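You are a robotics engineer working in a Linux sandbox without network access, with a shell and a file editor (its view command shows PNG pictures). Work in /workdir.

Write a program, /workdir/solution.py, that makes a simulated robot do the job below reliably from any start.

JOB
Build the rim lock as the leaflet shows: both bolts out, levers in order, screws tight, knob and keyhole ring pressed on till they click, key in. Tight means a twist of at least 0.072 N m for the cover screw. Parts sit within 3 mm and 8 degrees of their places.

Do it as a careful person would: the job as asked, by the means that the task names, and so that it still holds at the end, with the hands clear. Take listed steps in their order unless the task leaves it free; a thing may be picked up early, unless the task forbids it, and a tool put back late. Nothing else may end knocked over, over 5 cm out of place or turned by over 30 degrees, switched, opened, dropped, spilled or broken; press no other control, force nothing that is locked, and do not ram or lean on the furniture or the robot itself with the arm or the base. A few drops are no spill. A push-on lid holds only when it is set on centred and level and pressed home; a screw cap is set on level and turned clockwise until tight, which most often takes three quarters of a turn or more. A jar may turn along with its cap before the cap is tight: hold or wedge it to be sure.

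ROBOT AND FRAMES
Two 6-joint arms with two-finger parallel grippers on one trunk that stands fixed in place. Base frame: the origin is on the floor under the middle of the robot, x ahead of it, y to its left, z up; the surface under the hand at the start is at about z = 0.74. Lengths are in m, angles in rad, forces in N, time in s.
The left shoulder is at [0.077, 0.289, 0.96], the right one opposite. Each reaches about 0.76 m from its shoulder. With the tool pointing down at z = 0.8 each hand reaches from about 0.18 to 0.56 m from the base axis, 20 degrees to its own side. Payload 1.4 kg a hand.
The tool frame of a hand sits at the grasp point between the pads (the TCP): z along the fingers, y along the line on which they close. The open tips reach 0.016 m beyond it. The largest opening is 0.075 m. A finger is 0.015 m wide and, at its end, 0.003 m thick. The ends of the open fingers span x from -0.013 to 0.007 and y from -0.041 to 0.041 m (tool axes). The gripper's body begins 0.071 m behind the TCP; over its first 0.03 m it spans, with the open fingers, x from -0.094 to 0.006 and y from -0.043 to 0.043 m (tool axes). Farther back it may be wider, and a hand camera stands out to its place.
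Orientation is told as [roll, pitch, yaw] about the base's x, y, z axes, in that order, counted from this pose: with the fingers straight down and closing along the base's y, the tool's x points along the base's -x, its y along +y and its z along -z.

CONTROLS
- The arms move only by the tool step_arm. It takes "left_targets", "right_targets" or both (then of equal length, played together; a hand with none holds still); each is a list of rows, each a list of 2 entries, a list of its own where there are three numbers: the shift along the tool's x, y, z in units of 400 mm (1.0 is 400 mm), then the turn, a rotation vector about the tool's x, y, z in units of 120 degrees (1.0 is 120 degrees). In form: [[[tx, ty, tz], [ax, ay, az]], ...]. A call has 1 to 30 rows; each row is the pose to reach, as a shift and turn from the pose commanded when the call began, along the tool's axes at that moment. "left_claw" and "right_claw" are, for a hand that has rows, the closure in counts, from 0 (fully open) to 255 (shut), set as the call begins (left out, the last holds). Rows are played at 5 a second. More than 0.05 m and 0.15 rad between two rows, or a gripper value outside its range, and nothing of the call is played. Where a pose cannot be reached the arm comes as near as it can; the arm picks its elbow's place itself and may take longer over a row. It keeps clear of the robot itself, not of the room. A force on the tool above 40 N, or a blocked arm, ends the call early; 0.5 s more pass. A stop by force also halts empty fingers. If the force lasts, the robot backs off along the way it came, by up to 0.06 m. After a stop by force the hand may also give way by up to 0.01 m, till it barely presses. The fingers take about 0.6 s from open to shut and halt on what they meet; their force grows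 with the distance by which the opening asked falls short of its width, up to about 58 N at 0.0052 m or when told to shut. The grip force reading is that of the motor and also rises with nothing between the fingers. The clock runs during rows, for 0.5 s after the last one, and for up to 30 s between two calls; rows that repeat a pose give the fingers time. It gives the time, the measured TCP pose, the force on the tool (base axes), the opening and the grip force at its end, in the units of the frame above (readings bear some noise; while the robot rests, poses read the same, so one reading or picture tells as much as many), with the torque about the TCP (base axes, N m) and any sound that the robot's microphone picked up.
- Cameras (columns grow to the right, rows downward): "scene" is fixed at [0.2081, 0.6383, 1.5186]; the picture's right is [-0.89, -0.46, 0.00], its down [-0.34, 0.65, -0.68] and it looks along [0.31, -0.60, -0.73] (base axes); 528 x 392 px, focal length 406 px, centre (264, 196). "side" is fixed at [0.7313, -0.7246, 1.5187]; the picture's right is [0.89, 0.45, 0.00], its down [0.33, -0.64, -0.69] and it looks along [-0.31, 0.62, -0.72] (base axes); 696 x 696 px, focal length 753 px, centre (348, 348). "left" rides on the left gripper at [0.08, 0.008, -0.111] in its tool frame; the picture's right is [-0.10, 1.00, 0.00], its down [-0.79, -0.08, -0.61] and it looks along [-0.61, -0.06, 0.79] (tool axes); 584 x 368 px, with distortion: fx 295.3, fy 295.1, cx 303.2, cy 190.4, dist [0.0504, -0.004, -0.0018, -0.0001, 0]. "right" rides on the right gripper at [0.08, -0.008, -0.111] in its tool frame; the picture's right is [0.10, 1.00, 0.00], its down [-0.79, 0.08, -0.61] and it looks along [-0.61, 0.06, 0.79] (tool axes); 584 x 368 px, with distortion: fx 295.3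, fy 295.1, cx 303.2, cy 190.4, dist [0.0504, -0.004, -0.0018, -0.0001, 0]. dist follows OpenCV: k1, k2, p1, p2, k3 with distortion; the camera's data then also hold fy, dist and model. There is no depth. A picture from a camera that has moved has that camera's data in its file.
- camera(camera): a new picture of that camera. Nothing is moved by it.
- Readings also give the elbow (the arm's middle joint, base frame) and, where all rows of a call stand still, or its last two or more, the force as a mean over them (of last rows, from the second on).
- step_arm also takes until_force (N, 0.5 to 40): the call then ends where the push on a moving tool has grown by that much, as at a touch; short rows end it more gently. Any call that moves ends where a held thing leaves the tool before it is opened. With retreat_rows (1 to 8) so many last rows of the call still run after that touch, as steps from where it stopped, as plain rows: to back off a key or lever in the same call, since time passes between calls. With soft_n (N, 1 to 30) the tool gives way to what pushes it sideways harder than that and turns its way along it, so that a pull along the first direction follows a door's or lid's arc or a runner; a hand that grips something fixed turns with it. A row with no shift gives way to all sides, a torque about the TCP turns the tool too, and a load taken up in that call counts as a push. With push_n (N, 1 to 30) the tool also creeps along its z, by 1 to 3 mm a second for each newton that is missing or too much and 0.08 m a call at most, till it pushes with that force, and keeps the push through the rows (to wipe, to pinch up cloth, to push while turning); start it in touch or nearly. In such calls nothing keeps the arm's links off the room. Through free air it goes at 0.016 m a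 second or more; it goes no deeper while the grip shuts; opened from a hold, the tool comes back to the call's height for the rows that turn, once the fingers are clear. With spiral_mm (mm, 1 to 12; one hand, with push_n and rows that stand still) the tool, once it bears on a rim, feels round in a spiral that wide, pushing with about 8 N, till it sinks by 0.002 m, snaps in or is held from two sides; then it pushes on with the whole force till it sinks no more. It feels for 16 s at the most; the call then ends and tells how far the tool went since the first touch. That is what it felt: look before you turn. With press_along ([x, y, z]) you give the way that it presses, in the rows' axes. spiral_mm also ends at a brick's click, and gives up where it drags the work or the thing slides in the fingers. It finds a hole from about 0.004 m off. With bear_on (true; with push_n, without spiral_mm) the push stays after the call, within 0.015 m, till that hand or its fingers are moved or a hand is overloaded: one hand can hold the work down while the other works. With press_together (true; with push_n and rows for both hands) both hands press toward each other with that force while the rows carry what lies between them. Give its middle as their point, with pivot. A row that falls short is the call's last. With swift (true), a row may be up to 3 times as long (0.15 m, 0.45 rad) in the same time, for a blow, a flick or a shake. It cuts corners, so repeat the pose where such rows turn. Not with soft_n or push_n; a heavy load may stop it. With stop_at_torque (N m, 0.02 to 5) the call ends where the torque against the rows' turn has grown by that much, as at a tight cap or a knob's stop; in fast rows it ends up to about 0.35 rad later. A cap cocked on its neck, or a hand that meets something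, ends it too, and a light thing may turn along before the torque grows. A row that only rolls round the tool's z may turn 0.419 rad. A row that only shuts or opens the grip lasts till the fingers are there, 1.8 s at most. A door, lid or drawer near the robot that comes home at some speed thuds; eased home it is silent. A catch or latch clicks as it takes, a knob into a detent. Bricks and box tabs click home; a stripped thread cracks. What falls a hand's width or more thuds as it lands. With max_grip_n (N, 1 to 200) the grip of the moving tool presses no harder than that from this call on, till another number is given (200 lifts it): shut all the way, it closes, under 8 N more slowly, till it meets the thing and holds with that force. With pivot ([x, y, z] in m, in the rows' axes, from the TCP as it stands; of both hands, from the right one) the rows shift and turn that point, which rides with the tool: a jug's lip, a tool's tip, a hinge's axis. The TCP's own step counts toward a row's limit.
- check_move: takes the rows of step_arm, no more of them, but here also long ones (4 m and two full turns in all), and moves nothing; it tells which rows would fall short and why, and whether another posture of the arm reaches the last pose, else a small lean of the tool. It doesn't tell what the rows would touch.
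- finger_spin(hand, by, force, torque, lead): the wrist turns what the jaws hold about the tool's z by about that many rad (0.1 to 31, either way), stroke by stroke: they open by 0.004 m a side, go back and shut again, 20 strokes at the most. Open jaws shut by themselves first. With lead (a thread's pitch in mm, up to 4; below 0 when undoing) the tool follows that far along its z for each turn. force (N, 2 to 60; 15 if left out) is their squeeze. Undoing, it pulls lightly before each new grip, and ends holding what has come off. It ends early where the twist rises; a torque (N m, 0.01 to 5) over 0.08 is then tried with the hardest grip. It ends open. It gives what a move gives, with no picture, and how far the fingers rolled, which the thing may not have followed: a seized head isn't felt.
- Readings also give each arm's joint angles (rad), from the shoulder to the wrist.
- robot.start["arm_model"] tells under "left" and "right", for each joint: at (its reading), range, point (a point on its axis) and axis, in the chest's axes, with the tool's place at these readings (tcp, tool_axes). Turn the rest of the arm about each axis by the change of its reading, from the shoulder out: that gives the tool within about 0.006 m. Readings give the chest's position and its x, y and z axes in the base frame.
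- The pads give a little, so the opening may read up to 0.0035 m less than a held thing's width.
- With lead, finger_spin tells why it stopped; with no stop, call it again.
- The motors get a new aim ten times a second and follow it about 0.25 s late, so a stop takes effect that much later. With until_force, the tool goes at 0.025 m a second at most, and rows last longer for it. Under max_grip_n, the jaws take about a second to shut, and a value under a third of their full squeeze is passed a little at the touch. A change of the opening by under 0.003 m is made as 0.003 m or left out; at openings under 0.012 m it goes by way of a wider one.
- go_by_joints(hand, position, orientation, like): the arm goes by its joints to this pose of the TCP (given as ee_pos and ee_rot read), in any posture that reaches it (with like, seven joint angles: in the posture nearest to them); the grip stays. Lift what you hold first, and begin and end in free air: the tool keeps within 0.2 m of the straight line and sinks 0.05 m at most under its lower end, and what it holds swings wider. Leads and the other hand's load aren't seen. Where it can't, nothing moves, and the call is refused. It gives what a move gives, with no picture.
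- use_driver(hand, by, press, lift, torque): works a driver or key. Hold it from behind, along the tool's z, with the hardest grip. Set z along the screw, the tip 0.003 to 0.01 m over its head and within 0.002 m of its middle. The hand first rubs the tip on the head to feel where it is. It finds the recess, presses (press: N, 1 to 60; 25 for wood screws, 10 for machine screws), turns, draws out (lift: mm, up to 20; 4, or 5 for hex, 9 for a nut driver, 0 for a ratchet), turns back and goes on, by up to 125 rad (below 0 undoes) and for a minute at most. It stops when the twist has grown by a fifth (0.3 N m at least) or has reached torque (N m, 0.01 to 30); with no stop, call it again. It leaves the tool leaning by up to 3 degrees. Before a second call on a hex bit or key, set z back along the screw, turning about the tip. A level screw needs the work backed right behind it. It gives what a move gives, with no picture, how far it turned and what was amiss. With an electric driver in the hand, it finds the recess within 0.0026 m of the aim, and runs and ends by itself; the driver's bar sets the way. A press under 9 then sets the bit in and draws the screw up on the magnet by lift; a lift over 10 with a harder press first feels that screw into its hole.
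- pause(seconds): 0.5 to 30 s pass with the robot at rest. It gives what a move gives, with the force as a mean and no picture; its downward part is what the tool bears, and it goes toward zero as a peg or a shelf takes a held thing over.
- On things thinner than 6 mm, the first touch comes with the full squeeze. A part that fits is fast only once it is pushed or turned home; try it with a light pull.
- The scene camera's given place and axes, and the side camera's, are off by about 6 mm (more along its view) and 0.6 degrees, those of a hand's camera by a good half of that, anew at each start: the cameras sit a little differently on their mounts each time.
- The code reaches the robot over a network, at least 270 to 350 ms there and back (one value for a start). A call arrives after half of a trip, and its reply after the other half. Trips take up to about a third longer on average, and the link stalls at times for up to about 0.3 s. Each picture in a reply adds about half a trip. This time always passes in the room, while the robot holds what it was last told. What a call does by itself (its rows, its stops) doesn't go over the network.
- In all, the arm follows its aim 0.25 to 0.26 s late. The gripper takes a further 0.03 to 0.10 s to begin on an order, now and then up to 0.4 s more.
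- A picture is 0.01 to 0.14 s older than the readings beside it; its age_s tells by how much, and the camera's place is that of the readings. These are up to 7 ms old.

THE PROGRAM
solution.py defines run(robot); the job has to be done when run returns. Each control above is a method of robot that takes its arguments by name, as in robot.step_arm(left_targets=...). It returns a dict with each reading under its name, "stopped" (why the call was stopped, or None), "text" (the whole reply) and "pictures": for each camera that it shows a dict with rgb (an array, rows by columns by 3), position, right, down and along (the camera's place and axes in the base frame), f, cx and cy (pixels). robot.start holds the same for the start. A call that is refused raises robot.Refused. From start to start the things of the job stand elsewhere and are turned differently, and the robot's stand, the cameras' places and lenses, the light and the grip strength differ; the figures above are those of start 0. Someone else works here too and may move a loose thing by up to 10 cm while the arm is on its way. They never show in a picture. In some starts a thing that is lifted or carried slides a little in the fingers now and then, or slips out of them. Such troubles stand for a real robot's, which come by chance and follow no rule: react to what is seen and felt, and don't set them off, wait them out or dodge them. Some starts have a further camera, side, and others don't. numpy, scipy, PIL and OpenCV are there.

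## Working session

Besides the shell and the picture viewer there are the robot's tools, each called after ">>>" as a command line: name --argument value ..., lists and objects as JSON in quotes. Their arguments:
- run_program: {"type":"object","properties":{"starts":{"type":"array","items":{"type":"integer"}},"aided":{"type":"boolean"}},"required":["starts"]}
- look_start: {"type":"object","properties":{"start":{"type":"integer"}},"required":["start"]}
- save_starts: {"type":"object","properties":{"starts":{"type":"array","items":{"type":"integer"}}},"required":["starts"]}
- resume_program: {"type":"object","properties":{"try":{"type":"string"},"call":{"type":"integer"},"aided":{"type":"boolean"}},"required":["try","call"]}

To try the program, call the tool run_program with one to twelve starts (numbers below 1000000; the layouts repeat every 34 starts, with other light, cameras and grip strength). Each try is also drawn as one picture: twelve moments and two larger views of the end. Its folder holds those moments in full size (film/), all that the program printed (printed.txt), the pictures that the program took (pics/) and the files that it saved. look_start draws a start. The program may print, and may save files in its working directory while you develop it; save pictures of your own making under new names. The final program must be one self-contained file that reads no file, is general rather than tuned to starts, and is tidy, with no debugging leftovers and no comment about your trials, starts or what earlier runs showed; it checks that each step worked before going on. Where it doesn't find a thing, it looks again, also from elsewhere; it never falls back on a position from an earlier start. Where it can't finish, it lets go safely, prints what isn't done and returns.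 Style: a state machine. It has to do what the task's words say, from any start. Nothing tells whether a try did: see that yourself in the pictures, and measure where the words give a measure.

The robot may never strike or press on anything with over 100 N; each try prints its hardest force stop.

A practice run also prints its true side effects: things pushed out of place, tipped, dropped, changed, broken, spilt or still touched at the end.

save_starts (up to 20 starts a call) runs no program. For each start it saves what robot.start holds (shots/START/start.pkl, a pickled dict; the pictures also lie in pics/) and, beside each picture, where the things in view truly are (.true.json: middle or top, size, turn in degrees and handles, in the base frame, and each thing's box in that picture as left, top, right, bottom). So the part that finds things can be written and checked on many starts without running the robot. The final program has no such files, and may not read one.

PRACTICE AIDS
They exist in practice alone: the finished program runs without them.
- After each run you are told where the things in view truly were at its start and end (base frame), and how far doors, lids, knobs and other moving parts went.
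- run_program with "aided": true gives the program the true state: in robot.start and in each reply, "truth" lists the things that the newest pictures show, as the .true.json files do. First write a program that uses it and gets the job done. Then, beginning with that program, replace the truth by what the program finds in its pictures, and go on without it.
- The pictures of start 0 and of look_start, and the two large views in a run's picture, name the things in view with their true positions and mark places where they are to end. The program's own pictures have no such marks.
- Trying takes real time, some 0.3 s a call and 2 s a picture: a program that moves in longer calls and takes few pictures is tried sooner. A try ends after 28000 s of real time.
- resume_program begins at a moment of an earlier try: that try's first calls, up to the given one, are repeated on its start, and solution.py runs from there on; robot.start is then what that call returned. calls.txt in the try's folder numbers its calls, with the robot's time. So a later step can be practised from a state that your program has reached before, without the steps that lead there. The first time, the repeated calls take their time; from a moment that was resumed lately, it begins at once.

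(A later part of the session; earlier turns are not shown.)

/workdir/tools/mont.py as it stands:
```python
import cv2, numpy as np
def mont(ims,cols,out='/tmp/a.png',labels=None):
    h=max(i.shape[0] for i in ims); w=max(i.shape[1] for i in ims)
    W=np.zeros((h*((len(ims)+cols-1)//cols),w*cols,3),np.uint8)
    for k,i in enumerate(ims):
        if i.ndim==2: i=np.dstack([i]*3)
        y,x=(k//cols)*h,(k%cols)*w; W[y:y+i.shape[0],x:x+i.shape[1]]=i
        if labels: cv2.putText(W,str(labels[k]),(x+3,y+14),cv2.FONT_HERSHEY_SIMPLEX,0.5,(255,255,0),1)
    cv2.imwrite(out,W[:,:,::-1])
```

View /tmp/a.png

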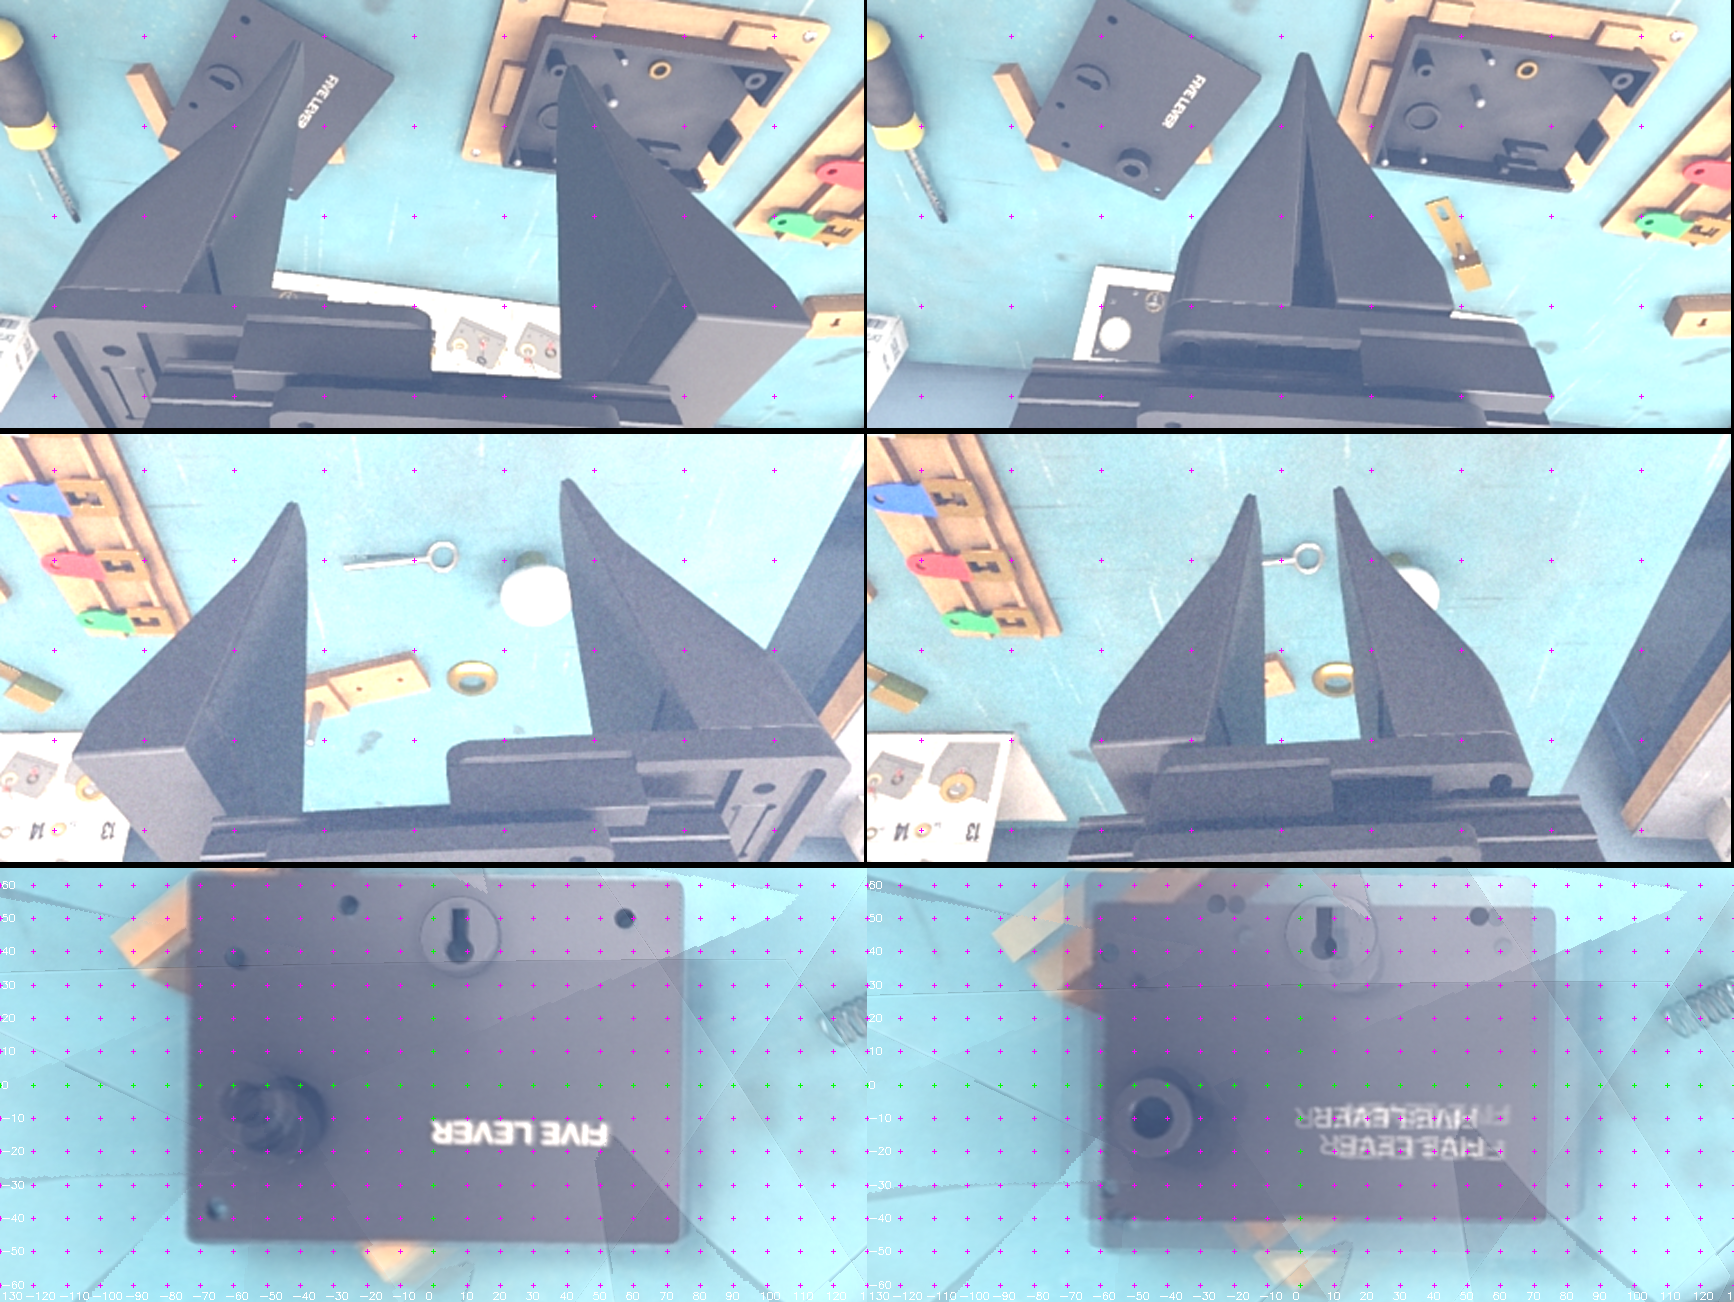

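```bash
cd /workdir; ls . dev src tools runs; cat src/a_head.py src/b_shape.py src/d_view.py
```

```text
.:
dev
pics
runs
shots
solution.py
src
start0
tools

dev:
kin0.py
params0.py

runs:
003_start0
004_start0
005_start0
006_start0
007_start0
008_start0
009_start0

src:
a_head.py
b_shape.py
d_view.py

tools:
ba.py
dimfit.py
kinfit.py
mont.py
ortho.py
sfm.py
stats.py
truth.py
"""Builds the rim lock with two arms, guided by the hand cameras.

Lengths are in millimetres and poses are 4x4 matrices in the robot's base frame.
"""
import itertools
from dataclasses import dataclass, field

import cv2
import numpy as np
from scipy import ndimage
from scipy.spatial import ConvexHull
from scipy.spatial.transform import Rotation

TABLE = 740.0
X, Y, Z = np.eye(3)
HAND_DOWN = np.diag([-1.0, 1.0, -1.0])


class Setback(Exception):
    """A step did not work out; the state machine may try it again."""


# ---------------------------------------------------------------- poses

def unit(v):
    return v / (np.linalg.norm(v, axis=-1, keepdims=True) + 1e-12)


def rot(vector):
    return Rotation.from_rotvec(vector).as_matrix()


def turn(axis, degrees):
    return rot(np.asarray(axis) * np.radians(degrees))


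def rotvec(matrix):
    return Rotation.from_matrix(matrix).as_rotvec()


def pose(p=(0, 0, 0), r=None):
    t = np.eye(4)
    t[:3, 3] = p
    if r is not None:
        t[:3, :3] = r
    return t


def flat(x, y, z, yaw=0.0):
    return pose((x, y, z), turn(Z, yaw))


def inv(t):
    return pose(-t[:3, :3].T @ t[:3, 3], t[:3, :3].T)


def apply(t, points):
    return np.asarray(points) @ t[:3, :3].T + t[:3, 3]


def shifted(t, by):
    return pose(t[:3, 3] + by, t[:3, :3])


def nudged(t, twist, about):
    """Shifts t by twist[:3] and turns it by twist[3:] round the point `about`."""
    r = rot(twist[3:])
    return pose(about + twist[:3] + r @ (t[:3, 3] - about), r @ t[:3, :3])


def angle_between(a, b):
    return np.degrees(np.linalg.norm(rotvec(a[:3, :3] @ b[:3, :3].T)))


def heading(v):
    return np.degrees(np.arctan2(v[1], v[0]))


def sigmas(shift, degrees):
    return np.r_[np.ones(3) * shift, np.radians(np.ones(3) * degrees)]


# ---------------------------------------------------------------- solid shapes

def arc(x, y, radius, start=0, end=360):
    count = max(3, int(abs(end - start) / 15) + 1)
    angles = np.radians(np.linspace(start, end, count))
    points = np.c_[x + radius * np.cos(angles), y + radius * np.sin(angles)]
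    return [tuple(p) for p in (points[:-1] if abs(end - start) == 360 else points)]


def rect(x0, x1, y0, y1, radius=0.0):
    if not radius:
        return [(x0, y0), (x1, y0), (x1, y1), (x0, y1)]
    r = radius
    return (arc(x0 + r, y0 + r, r, 180, 270) + arc(x1 - r, y0 + r, r, 270, 360)
            + arc(x1 - r, y1 - r, r, 0, 90) + arc(x0 + r, y1 - r, r, 90, 180))


def encloses(loop, u, v):
    inside = np.zeros(np.broadcast(u, v).shape, bool)
    for (u0, v0), (u1, v1) in zip(loop, np.roll(loop, -1, 0)):
        if v0 != v1:
            inside ^= ((v0 > v) != (v1 > v)) & (u < u0 + (v - v0) * (u1 - u0) / (v1 - v0))
    return inside


def sides(loop):
    """Yields each side of a loop with its outward normal and that of the side before."""
    ends = np.roll(loop, -1, 0)
    normals = unit((ends - loop)[:, ::-1] * (1, -1))
    return zip(loop, ends, normals, np.roll(normals, 1, 0))


def between(a, b, spacing=1.0):
    count = max(1, round(np.linalg.norm(b - a) / spacing))
    return a + (b - a) * ((np.arange(count) + 0.5) / count)[:, None]


def crease(a, b, normal, other):
    """Rows of point, tangent and the normals of the two faces that meet there."""
    a, b = np.asarray(a, float), np.asarray(b, float)
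    return [np.r_[p, unit(b - a), normal, other] for p in between(a, b)]


class Prism:
    """An outline (anticlockwise) with holes, drawn out along z."""

    def __init__(self, outline, z0, z1, holes=()):
        self.loops = [np.array(outline, float)] + [np.array(h, float)[::-1] for h in holes]
        self.low = np.r_[self.loops[0].min(0), z0]
        self.high = np.r_[self.loops[0].max(0), z1]

    def contains(self, x, y, z):
        inside = np.logical_xor.reduce([encloses(loop, x, y) for loop in self.loops])
        return inside & (z > self.low[2]) & (z < self.high[2])

    def creases(self):
        z0, z1 = self.low[2], self.high[2]
        rows = []
        for a, b, normal, before in itertools.chain(*map(sides, self.loops)):
            rows += crease([*a, z1], [*b, z1], [*normal, 0], Z)
            rows += crease([*a, z0], [*b, z0], [*normal, 0], -Z)
            if normal @ before < 0.8:
                rows += crease([*a, z0], [*a, z1], [*normal, 0], [*before, 0])
        return rows

    def horizon(self, eye):
        return np.zeros((0, 9))


class Lathe:
    """A profile of (radius, z), anticlockwise, swept round an upright axis."""

    def __init__(self, profile, x=0.0, y=0.0):
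        self.profile = np.array(profile, float)
        self.centre = np.array([x, y, 0.0])
        radius = self.profile[:, 0].max()
        self.low = self.centre + (-radius, -radius, self.profile[:, 1].min())
        self.high = self.centre + (radius, radius, self.profile[:, 1].max())
        self.skin = np.array([[*p, *normal] for a, b, normal, _ in sides(self.profile)
                              for p in between(a, b) if abs(normal[0]) > 0.05 and p[0] > 0])

    def contains(self, x, y, z):
        return encloses(self.profile, np.hypot(x - self.centre[0], y - self.centre[1]) + 1e-6, z)

    def creases(self):
        rows = []
        for (radius, z), _, normal, before in sides(self.profile):
            if radius > 0 and normal @ before < 0.85:
                for a in np.linspace(0, 2 * np.pi, int(6.3 * radius) + 1, endpoint=False):
                    out = np.array([np.cos(a), np.sin(a), 0])
                    rows.append(np.r_[self.centre + out * radius + Z * z, -out[1], out[0], 0,
                                      out * normal[0] + Z * normal[1], out * before[0] + Z * before[1]])
        return rows

    def horizon(self, eye):
        """Rows of point, tangent and normal where the surface turns away from the eye."""
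        eye = eye - self.centre
        radius, z, n_out, n_up = self.skin.T
        cosine = (radius * n_out + (z - eye[2]) * n_up) / (n_out * (np.hypot(*eye[:2]) + 1e-6))
        keep = np.tile(np.abs(cosine) < 1, 2)
        swing = np.arccos(np.clip(cosine, -1, 1))
        a = (np.arctan2(eye[1], eye[0]) + np.r_[swing, -swing])[keep]
        radius, z, n_out, n_up = np.tile(self.skin, (2, 1))[keep].T[..., None]
        out = np.c_[np.cos(a), np.sin(a), 0 * a]
        points, normals = out * radius + Z * z, out * n_out + Z * n_up
        return np.c_[points + self.centre, unit(np.cross(normals, points - eye)), normals]


class Wire:
    """A round wire along a line of closely spaced points."""

    def __init__(self, points, radius):
        self.points, self.radius = np.array(points), radius
        self.low, self.high = self.points.min(0) - radius, self.points.max(0) + radius

    def contains(self, x, y, z):
        return np.any([(x - a) ** 2 + (y - b) ** 2 + (z - c) ** 2 < self.radius ** 2
                       for a, b, c in self.points], axis=0)

    def creases(self):
        return []

    def horizon(self, eye):
        along = unit(np.gradient(self.points, axis=0))
        normals = unit(np.cross(along, eye - self.points))
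        return np.vstack([np.c_[self.points + s * self.radius * normals, along, s * normals] for s in (1, -1)])


class Hull:
    """The convex hull of some points."""

    def __init__(self, points):
        self.hull = ConvexHull(points)
        self.low, self.high = self.hull.min_bound, self.hull.max_bound

    def contains(self, x, y, z):
        return np.all([a * x + b * y + c * z + d < 0 for a, b, c, d in self.hull.equations], axis=0)

    def creases(self):
        rows, hull = [], self.hull
        for i, neighbours in enumerate(hull.neighbors):
            for k, j in enumerate(neighbours):
                if i < j and hull.equations[i, :3] @ hull.equations[j, :3] < 0.85:
                    a, b = hull.points[np.delete(hull.simplices[i], k)]
                    rows += crease(a, b, hull.equations[i, :3], hull.equations[j, :3])
        return rows

    def horizon(self, eye):
        return np.zeros((0, 9))


def box(x0, x1, y0, y1, z0, z1):
    return Prism(rect(x0, x1, y0, y1), z0, z1)


def post(x, y, radius, z0, z1, bore=0.0, chamfer=0.0):
    top = [(radius, z1 - chamfer), (radius - chamfer, z1)] if chamfer else [(radius, z1)]
    return Lathe([(bore, z0), (radius, z0), *top, (bore, z1)], x, y)


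class Shape:
    """A union of solids: its edges for the cameras, its voxels for hiding and clearance."""
    VOXEL = 0.5
    REACH = 12

    def __init__(self, *solids):
        self.solids = solids
        self.low = np.min([s.low for s in solids], axis=0)
        self.high = np.max([s.high for s in solids], axis=0)
        self.centre = (self.low + self.high) / 2
        self.radius = np.linalg.norm(self.high - self.centre)
        self.origin = np.floor(self.low) - 1
        self.voxels = np.zeros((np.ceil(self.high + 1 - self.origin) / self.VOXEL).astype(int), bool)
        for solid in solids:
            first, last = (((v - self.origin) / self.VOXEL).astype(int) for v in (solid.low, solid.high))
            block = tuple(slice(a, b + 1) for a, b in zip(first, last))
            self.voxels[block] |= solid.contains(*[o + (i + 0.5) * self.VOXEL
                                                   for o, i in zip(self.origin, np.ogrid[block])])
        self.creases = self._outer_creases()
        coarse = np.pad(self.voxels[::2, ::2, ::2], self.REACH)
        self.gaps = (ndimage.distance_transform_edt(~coarse) - 0.5).astype(np.float16)
        skin = np.argwhere(coarse & ~ndimage.binary_erosion(coarse)) - self.REACH + 0.25 + self.origin
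        self.skin = skin[np.unique(skin // 3, axis=0, return_index=True)[1]]

    def _outer_creases(self):
        """Keeps the ridges and furrows of the union and drops the seams between solids."""
        rows = np.array([row for solid in self.solids for row in solid.creases()]).reshape(-1, 12)
        points, a, b = rows[:, :3], rows[:, 6:9], rows[:, 9:]
        across, out = unit(a - b), unit(a + b)
        filled = [np.any([s.contains(*(points + 0.2 * d).T) for s in self.solids], axis=0)
                  for d in (out, across, -across)]
        ridge = ~filled[0] & ~filled[1] & ~filled[2]
        furrow_a, furrow_b = filled[0] & ~filled[1] & filled[2], filled[0] & filled[1] & ~filled[2]
        rows[furrow_a, 9:] *= -1
        rows[furrow_b, 6:9] *= -1
        return rows[ridge | furrow_a | furrow_b]

    def edges(self, eye):
        """Rows of point, tangent and outward direction of the edges that face the eye."""
        c = self.creases
        sight = unit(eye - c[:, :3])
        facing = np.maximum((c[:, 6:9] * sight).sum(1), (c[:, 9:] * sight).sum(1)) > 0.03
        c = c[facing]
        return np.vstack([np.c_[c[:, :6], unit(c[:, 6:9] + c[:, 9:])]] + [s.horizon(eye) for s in self.solids])

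    def hides(self, points, eye):
        """Tells which of the points the shape hides from the eye."""
        sight = unit(eye - points) + 1e-9
        spans = (np.array([self.low, self.high])[:, None] - points) / sight
        enter, leave = np.maximum(spans.min(0).max(1), 0.5), spans.max(0).min(1)
        hidden = enter < leave
        if hidden.any():
            steps = np.arange(0, (leave - enter)[hidden].max(), 0.8)
            depth = np.minimum(enter[hidden, None] + steps, leave[hidden, None])
            cells = (points[hidden, None] - self.origin + sight[hidden, None] * depth[..., None]) / self.VOXEL
            hidden[hidden] = self.voxels[tuple(cells.astype(np.int32).T)].any(0)
        return hidden

    def gap(self, points):
        """Distance of each point from the shape, cut off at REACH."""
        cells = np.rint(points - self.origin + self.REACH - 0.25).astype(int)
        near = ((cells >= 0) & (cells < self.gaps.shape)).all(-1)
        gaps = np.full(near.shape, float(self.REACH))
        gaps[near] = np.minimum(self.gaps[tuple(cells[near].T)], self.REACH)
        return gaps


# ---------------------------------------------------------------- pictures and edge fitting

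def sample(image, uv):
    """Bilinear samples of an image at an array of pixel positions."""
    count = uv[..., 0].size
    grid = np.zeros((count // 1024 + 1, 1024, 2), np.float32)
    grid.reshape(-1, 2)[:count] = uv.reshape(-1, 2)
    values = cv2.remap(image, grid, None, cv2.INTER_LINEAR, borderMode=cv2.BORDER_REPLICATE)
    return values.reshape(-1, *image.shape[2:])[:count].reshape(uv.shape[:-1] + image.shape[2:])


class View:
    """One picture of a hand camera, with the camera's pose and the hand's own outline."""
    COLOURS = np.array([[0.3, 0.55, 0.15], [0.6, -0.6, 0.0], [0.4, 0.4, -0.8]], np.float32)

    def __init__(self, picture, camera, hand=()):
        self.rgb = picture["rgb"]
        self.focal = np.array([picture["f"], picture["fy"]])
        self.middle = np.array([picture["cx"], picture["cy"]])
        self.distortion = np.array(picture["dist"])
        self.camera = camera
        self.hand = hand
        self._slopes = None

    @property
    def eye(self):
        return self.camera[:3, 3]

    def project(self, points):
        """Pixel positions; points out of sight land far outside the picture."""
        local = (points - self.eye) @ self.camera[:3, :3]
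        xy = local[..., :2] / np.maximum(local[..., 2:], 1e-3)
        xy = np.clip(xy, -2, 2)
        x, y = xy[..., 0], xy[..., 1]
        k1, k2, p1, p2 = self.distortion[:4]
        r = x * x + y * y
        skew = np.stack([2 * p1 * x * y + p2 * (r + 2 * x * x), p1 * (r + 2 * y * y) + 2 * p2 * x * y], -1)
        return (xy * (1 + k1 * r + k2 * r * r)[..., None] + skew) * self.focal + self.middle

    def rays(self, uv):
        """Directions, in the camera's axes, of some pixels."""
        xy = cv2.undistortPoints(((uv - self.middle) / self.focal)[:, None], np.eye(3), self.distortion)
        return np.c_[xy[:, 0], np.ones(len(uv))]

    def shows(self, uv, margin=3):
        return ((uv > margin) & (uv < np.array(self.rgb.shape[1::-1]) - 1 - margin)).all(-1)

    def slopes(self):
        """Colour gradients as a tensor per pixel, scaled so that the picture's grain is about 1."""
        if self._slopes is None:
            image = cv2.GaussianBlur(self.rgb.astype(np.float32), (0, 0), 0.7) @ self.COLOURS.T
            gx, gy = (cv2.Scharr(image, cv2.CV_32F, *d) / 32 for d in ((1, 0), (0, 1)))
            grain = np.percentile(np.abs(gx[:150:2, ::2]), 50, axis=(0, 1)) * 1.5
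            level = cv2.GaussianBlur(image[..., 0], (0, 0), 4)[..., None]
            scale = np.hypot(grain, 0.004 * level + 0.1).astype(np.float32) * 1.7
            gx, gy = gx / scale, gy / scale
            self._slopes = np.dstack([(gx * gx).sum(2), (gx * gy).sum(2), (gy * gy).sum(2)])
        return self._slopes

    def contrast(self, uv, normals):
        """Strength of the edge that runs across each normal, less that of one along it."""
        xx, xy, yy = np.moveaxis(sample(self.slopes(), uv), -1, 0)
        u, v = normals[..., 0], normals[..., 1]
        across = np.maximum(xx * u * u + 2 * xy * u * v + yy * v * v, 0)
        return np.maximum(np.sqrt(across) - np.sqrt(np.maximum(xx + yy - across, 0)), 0)

    def visible_edges(self, shape, where, others=()):
        """Points and tangents, in the base frame, of the shape's edges that this picture shows."""
        rows = shape.edges(apply(inv(where), self.eye))
        points, tangents, outward = apply(where, rows[:, :3]), rows[:, 3:6], rows[:, 6:]
        probes = points + 0.5 * outward @ where[:3, :3].T
        keep = self.shows(self.project(points))
        in_hand = [(s, self.camera @ t) for s, t in self.hand]
        for other, place in [*in_hand, (shape, where), *others]:
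            back = inv(place)
            keep[keep] = ~other.hides(apply(back, probes[keep]), apply(back, self.eye))
        return points[keep], tangents[keep] @ where[:3, :3].T

    def outline(self, points, tangents):
        """Pixel positions, unit normals and lengths in pixels of edge pieces."""
        uv = self.project(points)
        along = self.project(points + tangents) - uv
        return uv, unit(along[..., ::-1] * (1, -1)), np.linalg.norm(along, axis=-1)

    def edge_offsets(self, uv, normals, spread):
        """How far along each normal the picture's nearest edge lies, and how far to trust it."""
        steps = np.arange(-np.ceil(2.5 * spread + 1), np.ceil(2.5 * spread + 1) + 0.1, 0.5)
        across = normals[:, None]
        profile = sum(self.contrast(uv[:, None] + across * steps[:, None] + s * across[..., ::-1] * (1, -1), across)
                      for s in (-1, 0, 1)) / 3
        before, here, after = profile[:, :-4], profile[:, 2:-2], profile[:, 4:]
        peak = (here >= profile[:, 1:-3]) & (here > profile[:, 3:-1]) & (here > np.maximum(before, after))
        offsets = steps[2:-2] + 0.5 * (after - before) / np.maximum(2 * here - before - after, 1e-6)
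        votes = peak * np.sqrt(here) * here ** 2 / (here ** 2 + 6) * np.exp(-0.5 * (offsets / spread) ** 2)
        return (votes * np.where(peak, offsets, 0)).sum(1) / (votes.sum(1) + 1e-9), votes.sum(1) / (votes.sum(1) + 0.7)
```

```bash
cd /workdir; cat dev/kin0.py dev/params0.py tools/dimfit.py; cat /tmp/t.py
```

```text
import numpy as np, time, pickle
from scipy.spatial.transform import Rotation as Rot
R0=np.diag([-1.,1,-1])
def rot(rpy): return Rot.from_euler('xyz',rpy).as_matrix()@R0
def rpy(R): return Rot.from_matrix(R@R0).as_euler('xyz')
def rv(v): return Rot.from_rotvec(v).as_matrix()
def logR(R): return Rot.from_matrix(R).as_rotvec()
J=[0,1,3,4,5,6]
class Kin:
    def __init__(s,m,chest):
        s.at=np.array(m['at'])[J]; s.lim=np.array(m['range'])[J]
        s.pt=np.array(m['point'])[J]+chest; s.ax=np.array(m['axis'])[J]; s.ax/=np.linalg.norm(s.ax,axis=1)[:,None]
        s.p=np.array(m['tcp'])+chest
        u,_,v=np.linalg.svd(np.array(m['tool_axes']).T); s.R=u@v
    def fk(s,q,jac=False):
        R=np.eye(3); t=np.zeros(3); A=[];P=[]
        for i in range(6):
            A.append(R@s.ax[i]); P.append(R@s.pt[i]+t)
            r=rv(s.ax[i]*(q[i]-s.at[i])); t=t+R@(s.pt[i]-r@s.pt[i]); R=R@r
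        p=R@s.p+t
        if not jac: return p,R@s.R
        A=np.array(A); return p,R@s.R,np.vstack([np.cross(A,p-np.array(P)).T,A.T])
    def ik(s,p,R,q=None):
        q=s.at.copy() if q is None else q.copy()
        for _ in range(60):
            pp,RR,Jc=s.fk(q,True); e=np.r_[p-pp,0.3*logR(R@RR.T)]; Jc[3:]*=0.3
            if np.linalg.norm(e)<1e-4: return q
            d=np.linalg.solve(Jc.T@Jc+1e-4*np.eye(6),Jc.T@e); d*=min(1,0.4/np.abs(d).max())
            q=np.clip(q+d,s.lim[:,0]+.03,s.lim[:,1]-.03)
        return None
class Hand:
    def __init__(s,robot,n):
        s.r=robot; s.n=n; st=robot.start; s.upd(st)
        s.kin=Kin(st['arm_model'][n],np.array(st['chest position'])) if 'arm_model' in st else None
    def upd(s,r):
        s.p=np.array(r[s.n+'_ee_pos']); s.R=rot(r[s.n+'_ee_rot']); s.last=r
        if s.n+'_joint angles' in r: s.q=np.array(r[s.n+'_joint angles'])[J]
    def move(s,p,R=None,step=0.03,astep=0.12,hold=0,claw=None,**kw):
        R=s.R if R is None else R
        d=s.R.T@(np.asarray(p)-s.p); w=logR(s.R.T@R)
        n=int(min(30-hold,max(1,np.ceil(np.linalg.norm(d)/step),np.ceil(np.linalg.norm(w)/astep))))
        rows=[[list(d*min(1,(i+1)/n)/0.4),list(w*min(1,(i+1)/n)/np.radians(120))] for i in range(n+hold)]
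        if claw is not None: kw[s.n+'_claw']=claw
        r=s.r.step_arm(**{s.n+'_targets':rows},**kw); s.upd(r); return r
    def shot(s): return s.r.camera(camera=s.n)['pictures'][s.n]
# parametric models for fitting dimensions
def case(p):
    S=[Prism(rect(-p['bx'],p['bx'],-p['by'],p['by'],5),0,p['bz'])]
    for x0,x1 in((-p['c1'],-p['c0']),(p['c0'],p['c1'])):
        S+=[box(x0,x1,p['cy0'],p['cy1'],p['bz'],p['cz']),box(x0,x1,-p['cy1'],-p['cy0'],p['bz'],p['cz'])]
    S+=[box(-p['ex1'],-p['ex0'],-p['ey'],p['ey'],p['bz'],p['cz'])]
    w,f,t=p['w'],p['fz'],p['tz']; a,b=75,56
    S+=[Prism(rect(-a,a,-b,b,2),p['bz'],f)]
    S+=[Prism(arc(a-2,b-2,2,0,90)+arc(-a+2,b-2,2,90,180)+arc(-a+2,-b+2,2,180,270)+arc(a-2,-b+2,2,270,360)+[(a,p['l0']),(a-w,p['l0']),(a-w,w-b),(w-a,w-b),(w-a,b-w),(a-w,b-w),(a-w,p['d1']),(a,p['d1'])],f,t),box(a-w,a,p['l1'],p['d0'],f,t)]
    S+=[post(p['s1x'],p['s1y'],p['sr'],f,p['sz'],p['sb']),post(p['s2x'],p['s2y'],p['sr'],f,p['sz'],p['sb'])]
    S+=[post(p['px'],p['py'],p['pr'],f,p['pz'],0,0.6),post(p['gx'],p['gy'],p['gr'],f,p['gz'],0,0.6)]
    S+=[post(p['d1x'],p['d1y'],p['dr'],f,p['dz'],0,0.6),post(p['d2x'],p['d2y'],p['dr'],f,p['dz'],0,0.6)]
    S+=[post(p['kx'],p['ky'],p['kr'],f,p['kz'],p['kb']),post(p['fx'],p['fy'],p['fr'],f,p['frz'],p['fb'])]
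    for s in(1,-1):
        S+=[box(p['r0'],p['r1'],*sorted([p['ry']+s*p['ri'],p['ry']+s*p['ro']]),f,p['rz']),box(p['q0'],p['r0'],*sorted([p['ry']+s*p['qi'],p['ry']+s*p['ro']]),f,p['qz'])]
    return S
CASE=dict(bx=100,by=76,bz=6,c0=40,c1=64,cy0=57,cy1=70,cz=14,ex0=76,ex1=90,ey=20,w=3,fz=9,tz=30,l0=-50,l1=-28,d0=-1,d1=24.5,s1x=-60,s1y=30,s2x=58.5,s2y=42.5,sr=6,sz=30,sb=2.5,px=-18,py=12,pr=2.5,pz=30,gx=-36,gy=-46,gr=2.5,gz=24,d1x=-26,d1y=46,d2x=-66,d2y=-46,dr=2.5,dz=36,kx=7,ky=33,kr=6,kz=18,kb=3.2,fx=-45,fy=-18,fr=12,frz=12,fb=9.7,r0=26,r1=50,ry=-38,ri=6.7,ro=9.2,rz=19,q0=20,qi=5.2,qz=25)
def cover(p):
    t=p['t']; h=[arc(p[k+'x'],p[k+'y'],p['hr']) for k in('s1','s2','d1','d2')]
    kx,ky,kr,kw=p['kx'],p['ky'],p['kr'],p['kw']; a=np.degrees(np.arccos(kw/kr)); key=arc(kx,ky,kr,180-a,360+a)+[(kx+kw,p['ke']),(kx-kw,p['ke'])]
    return [Prism(rect(-75,75,-56,56,2),0,t,h+[key,arc(p['fx'],p['fy'],p['fb'])]),post(p['fx'],p['fy'],p['fr'],t,p['fz'],p['fb']),Prism(arc(kx,p['by'],p['br']),t,p['bz'],[key])]
COVER=dict(t=3,hr=3,s1x=-60,s1y=30,s2x=58,s2y=42,d1x=-26,d1y=46,d2x=-66,d2y=-46,kx=7,ky=33,kr=3.7,kw=2.4,ke=44.5,by=36,br=11.8,bz=7,fx=-45,fy=-18,fb=6.3,fr=12,fz=14)
def dead(p):
    return [Prism(rect(-9.5,p['h0'],-p['w'],p['w']),0,p['t'],[arc(p['s0'],0,p['sr'],90,270)+arc(p['s1'],0,p['sr'],-90,90)]),box(p['h0'],p['h1'],-p['hw'],p['hw'],0,p['hz']),box(p['st']-p['sw'],p['st']+p['sw'],-p['sw'],p['sw'],p['t'],19)]
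DEAD=dict(h0=70.5,h1=106.5,w=10,t=3,s0=0,s1=14,sr=3.4,hw=12,hz=16,st=52,sw=2)
def latch(p):
    return [box(0,p['l'],-p['lw'],p['lw'],0,p['lz']),box(p['l'],p['h0'],-p['w'],p['w'],0,p['t']),Prism([(p['h0'],-p['hw']),(p['b'],-p['hw']),(p['e'],p['by']),(p['e'],p['hw']),(p['h0'],p['hw'])],0,p['hz'])]
LATCH=dict(l=5,lw=4.5,lz=16,h0=110,w=4.5,t=4,hw=10,b=132,e=145,by=6,hz=16)
def follower(p):
    return [Prism(arc(0,0,p['r']),0,18,[rect(-p['s'],p['s'],-p['s'],p['s'])]),post(0,0,p['r'],0,18,7),box(7,p['e'],-p['w'],p['w'],p['z0'],p['z1'])]
FOLLOWER=dict(r=9,s=4.5,e=31,w=3.5,z0=6,z1=11)
def ring(p): return [post(0,0,p['r'],0,p['z'],p['b'])]
RING=dict(r=16.3,z=9,b=12.5)
def rose(p): return [Lathe([(p['b'],0),(p['r'],0),(p['r'],p['z0']),(p['r1'],p['z1']),(p['r2'],p['z2']),(p['b'],p['z'])])]
ROSE=dict(b=12.6,r=23,z0=2,r1=21,z1=5,r2=17,z2=7.3,z=8)
def knob(p): return [post(0,0,p['sr'],0,p['c']),Lathe([(p['r']*np.cos(a),p['c']+p['h']*np.sin(a)) for a in np.radians(np.linspace(-90,90,25))])]
KNOB=dict(sr=11,c=32,r=24.5,h=16)
def key(p):
    a=np.linspace(0,2*np.pi,76)
    return [post(0,0,p['r'],0,p['l']),Wire(np.c_[p['a']*np.sin(a),0*a,p['c']-p['b']*np.cos(a)],p['wr']),box(-p['bw'],p['bw'],0,p['be'],p['b0'],p['b1'])]
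KEY=dict(r=2.8,l=63,a=14,c=73.3,b=9.7,wr=2,bw=1.5,be=11,b0=6,b1=18)
def screw(p): return [Lathe([(0,0),(p['r'],0),(p['r'],p['l']),(p['hr'],p['l']),(p['hr'],p['h']-0.8),(p['hr']-0.8,p['h']),(0,p['h'])])]
SCREW=dict(r=2.5,l=14,hr=4.4,h=17.8)
def finger(p):
    sec=lambda z,x0,t:[(x,y,z) for x in(x0,p['x']) for y in(0,t)]
    L=[sec(16,p['x0'],p['t0']),sec(p['z1'],p['x1'],p['t1']),sec(p['z2'],p['x2'],p['t2'])]
    return [Hull(L[i]+L[i+1]) for i in range(2)]
FINGER=dict(x=6,x0=-5,t0=2,z1=-11,x1=-31,t1=6.5,z2=-44,x2=-64,t2=19)
import sys,pickle,time
for f in ('a_head','b_shape','d_view'): exec(open(f'/workdir/src/{f}.py').read())
exec(open('/workdir/dev/params0.py').read())
from mont import mont
from sfm import fingermask, campose
L=pickle.load(open('/workdir/runs/006_start0/log.pkl','rb')); P=pickle.load(open('/workdir/runs/006_start0/poses.pkl','rb'))
O=np.array([400,0,740.])
def view(i):
    c,R=P[i]; v=View(L[i]['pic'],pose(O+(c*1000-O)*1.006,R)); v.mask=fingermask(L[i]['hand'],3); return v
def raw(S,eye):
    rows=np.array([r for s in S for r in s.creases()]).reshape(-1,12)
    return np.vstack([rows[:,:6]]+[s.horizon(eye)[:,:6] for s in S])
def dimfit(fn,p0,views,T,free=None,csig=(0.7,0.25),tsig=(3,3,1e-3,1e-3,1e-3,2),spreads=(2.5,2,1.5,1,1,.7,.7,.7),psig=1.5,lens=False):
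    from scipy.spatial import cKDTree
    p=dict(p0); free=free or list(p); n=len(free); nv=len(views); x=np.zeros(n+6+6*nv+4)
    sig=np.r_[[psig]*n,tsig[:3],np.radians(tsig[3:]),np.tile(sigmas(*csig),nv),np.array([3,3,3,.02])*(1 if lens else 1e-6)]
    for sp in spreads:
        S=Shape(*fn(p)); H=np.diag(sig**-2.); g=-x/sig**2; E=[]
        dense=[]
        for k in free:
            q=dict(p); q[k]+=0.05; dense.append(fn(q))
        base=fn(p); cr=lambda S_: np.array([r for s in S_ for r in s.creases()]).reshape(-1,12)[:,:6]
        crs=[cr(d) for d in dense]
        for j,v in enumerate(views):
            pts,tan=v.visible_edges(S,T); uv,nr,ln=v.outline(pts,tan)
            ok=sample(v.mask,uv)>0 if hasattr(v,'mask') else ln>0; ok&=(pts[:,2]>TABLE-1); pts,tan,uv,nr,ln=pts[ok],tan[ok],uv[ok],nr[ok],ln[ok]
            if len(pts)<5: continue
            r,w=v.edge_offsets(uv,nr,sp); w=w*np.minimum(ln,1.5)/1.5; J=np.zeros((len(r),len(x)))
            D=np.stack([((v.project(pts+a*.01)-uv)*nr).sum(1)/.01 for a in np.eye(3)],1)
            J[:,n:n+6]=np.c_[D,np.cross(pts-T[:3,3],D)]; J[:,n+6+6*j:n+12+6*j]=-np.c_[D,np.cross(pts-T[:3,3],D)]
            e=(uv-v.middle)/v.focal; J[:,-4:]=np.c_[(e*nr).sum(1),nr,(e*nr).sum(1)*(e*e).sum(1)*295]
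            eye=apply(inv(T),v.eye); loc=apply(inv(T),pts); lt=tan@T[:3,:3]
            for k,d in enumerate(dense):
                R_=np.vstack([crs[k]]+[s.horizon(eye)[:,:6] for s in d]); i=cKDTree(np.c_[R_[:,:3],R_[:,3:]*2]).query(np.c_[loc,lt*2])[1]
                dd=R_[i,:3]-loc; dd-=lt*(dd*lt).sum(1)[:,None]; dd[np.linalg.norm(dd,axis=1)>.15]=0
                J[:,k]=((dd@T[:3,:3].T)*D).sum(1)/.05
            w2=w/(0.5**2*6); H+=(J.T*w2)@J; g+=J.T@(w2*r); E.append((np.sqrt((w*r*r).sum()/w.sum()),w.mean()))
        d=np.linalg.solve(H,g); x+=d
        for k,key in enumerate(free): p[key]+=d[k]
        for j,v in enumerate(views):
            v.camera=nudged(v.camera,d[n+6+6*j:n+12+6*j],T[:3,3]); v.focal=v.focal+d[-4]; v.middle=v.middle+d[-3:-1]; v.distortion=v.distortion+np.r_[d[-1],0,0,0,0]
        T=nudged(T,d[n:n+6],T[:3,3])
    sd=np.sqrt(np.diag(np.linalg.inv(H)))
    print(' '.join(f'{k}={p[k]:.2f}'+(f'(±{s:.1f})' if s>.2 else '') for k,s in zip(free,sd)),'| rms,w',np.mean(E,0).round(2),'T',T[:3,3].round(1),round(heading(T[:3,0]),1),x[-4:].round(3) if lens else '')
    return p,T
def draw(v,items,z=3,pad=12):
    U=[v.project(v.visible_edges(S,T)[0]) for S,T in items]; A=np.vstack(U); a=np.maximum(A.min(0)-pad,0).astype(int); b=(A.max(0)+pad).astype(int)
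    im=v.rgb[a[1]:b[1],a[0]:b[0]]; im=(255*np.clip(im/max(np.percentile(im,97),1),0,1)**.8).astype(np.uint8); im=cv2.resize(im,None,fx=z,fy=z,interpolation=cv2.INTER_CUBIC)
    for u in ((A-a+.5)*z-.5).round().astype(int):
        if 0<=u[0]<im.shape[1] and 0<=u[1]<im.shape[0]: im[u[1],u[0]]=(255,0,0)
    return im
from dimfit import *
V=[view(i) for i in list(range(8))+[22,23,24,16,19]]
t=time.time(); S=Shape(*case(CASE)); print(time.time()-t,len(S.creases))
T=flat(467,-150.7,740,89.13)
p,T=dimfit(case,CASE,V,T,tsig=(3,3,.3,.1,.1,2),lens=True)
S=Shape(*case(p)); mont([draw(V[i],[(S,T)],2) for i in (1,3,6,4)],2)
```

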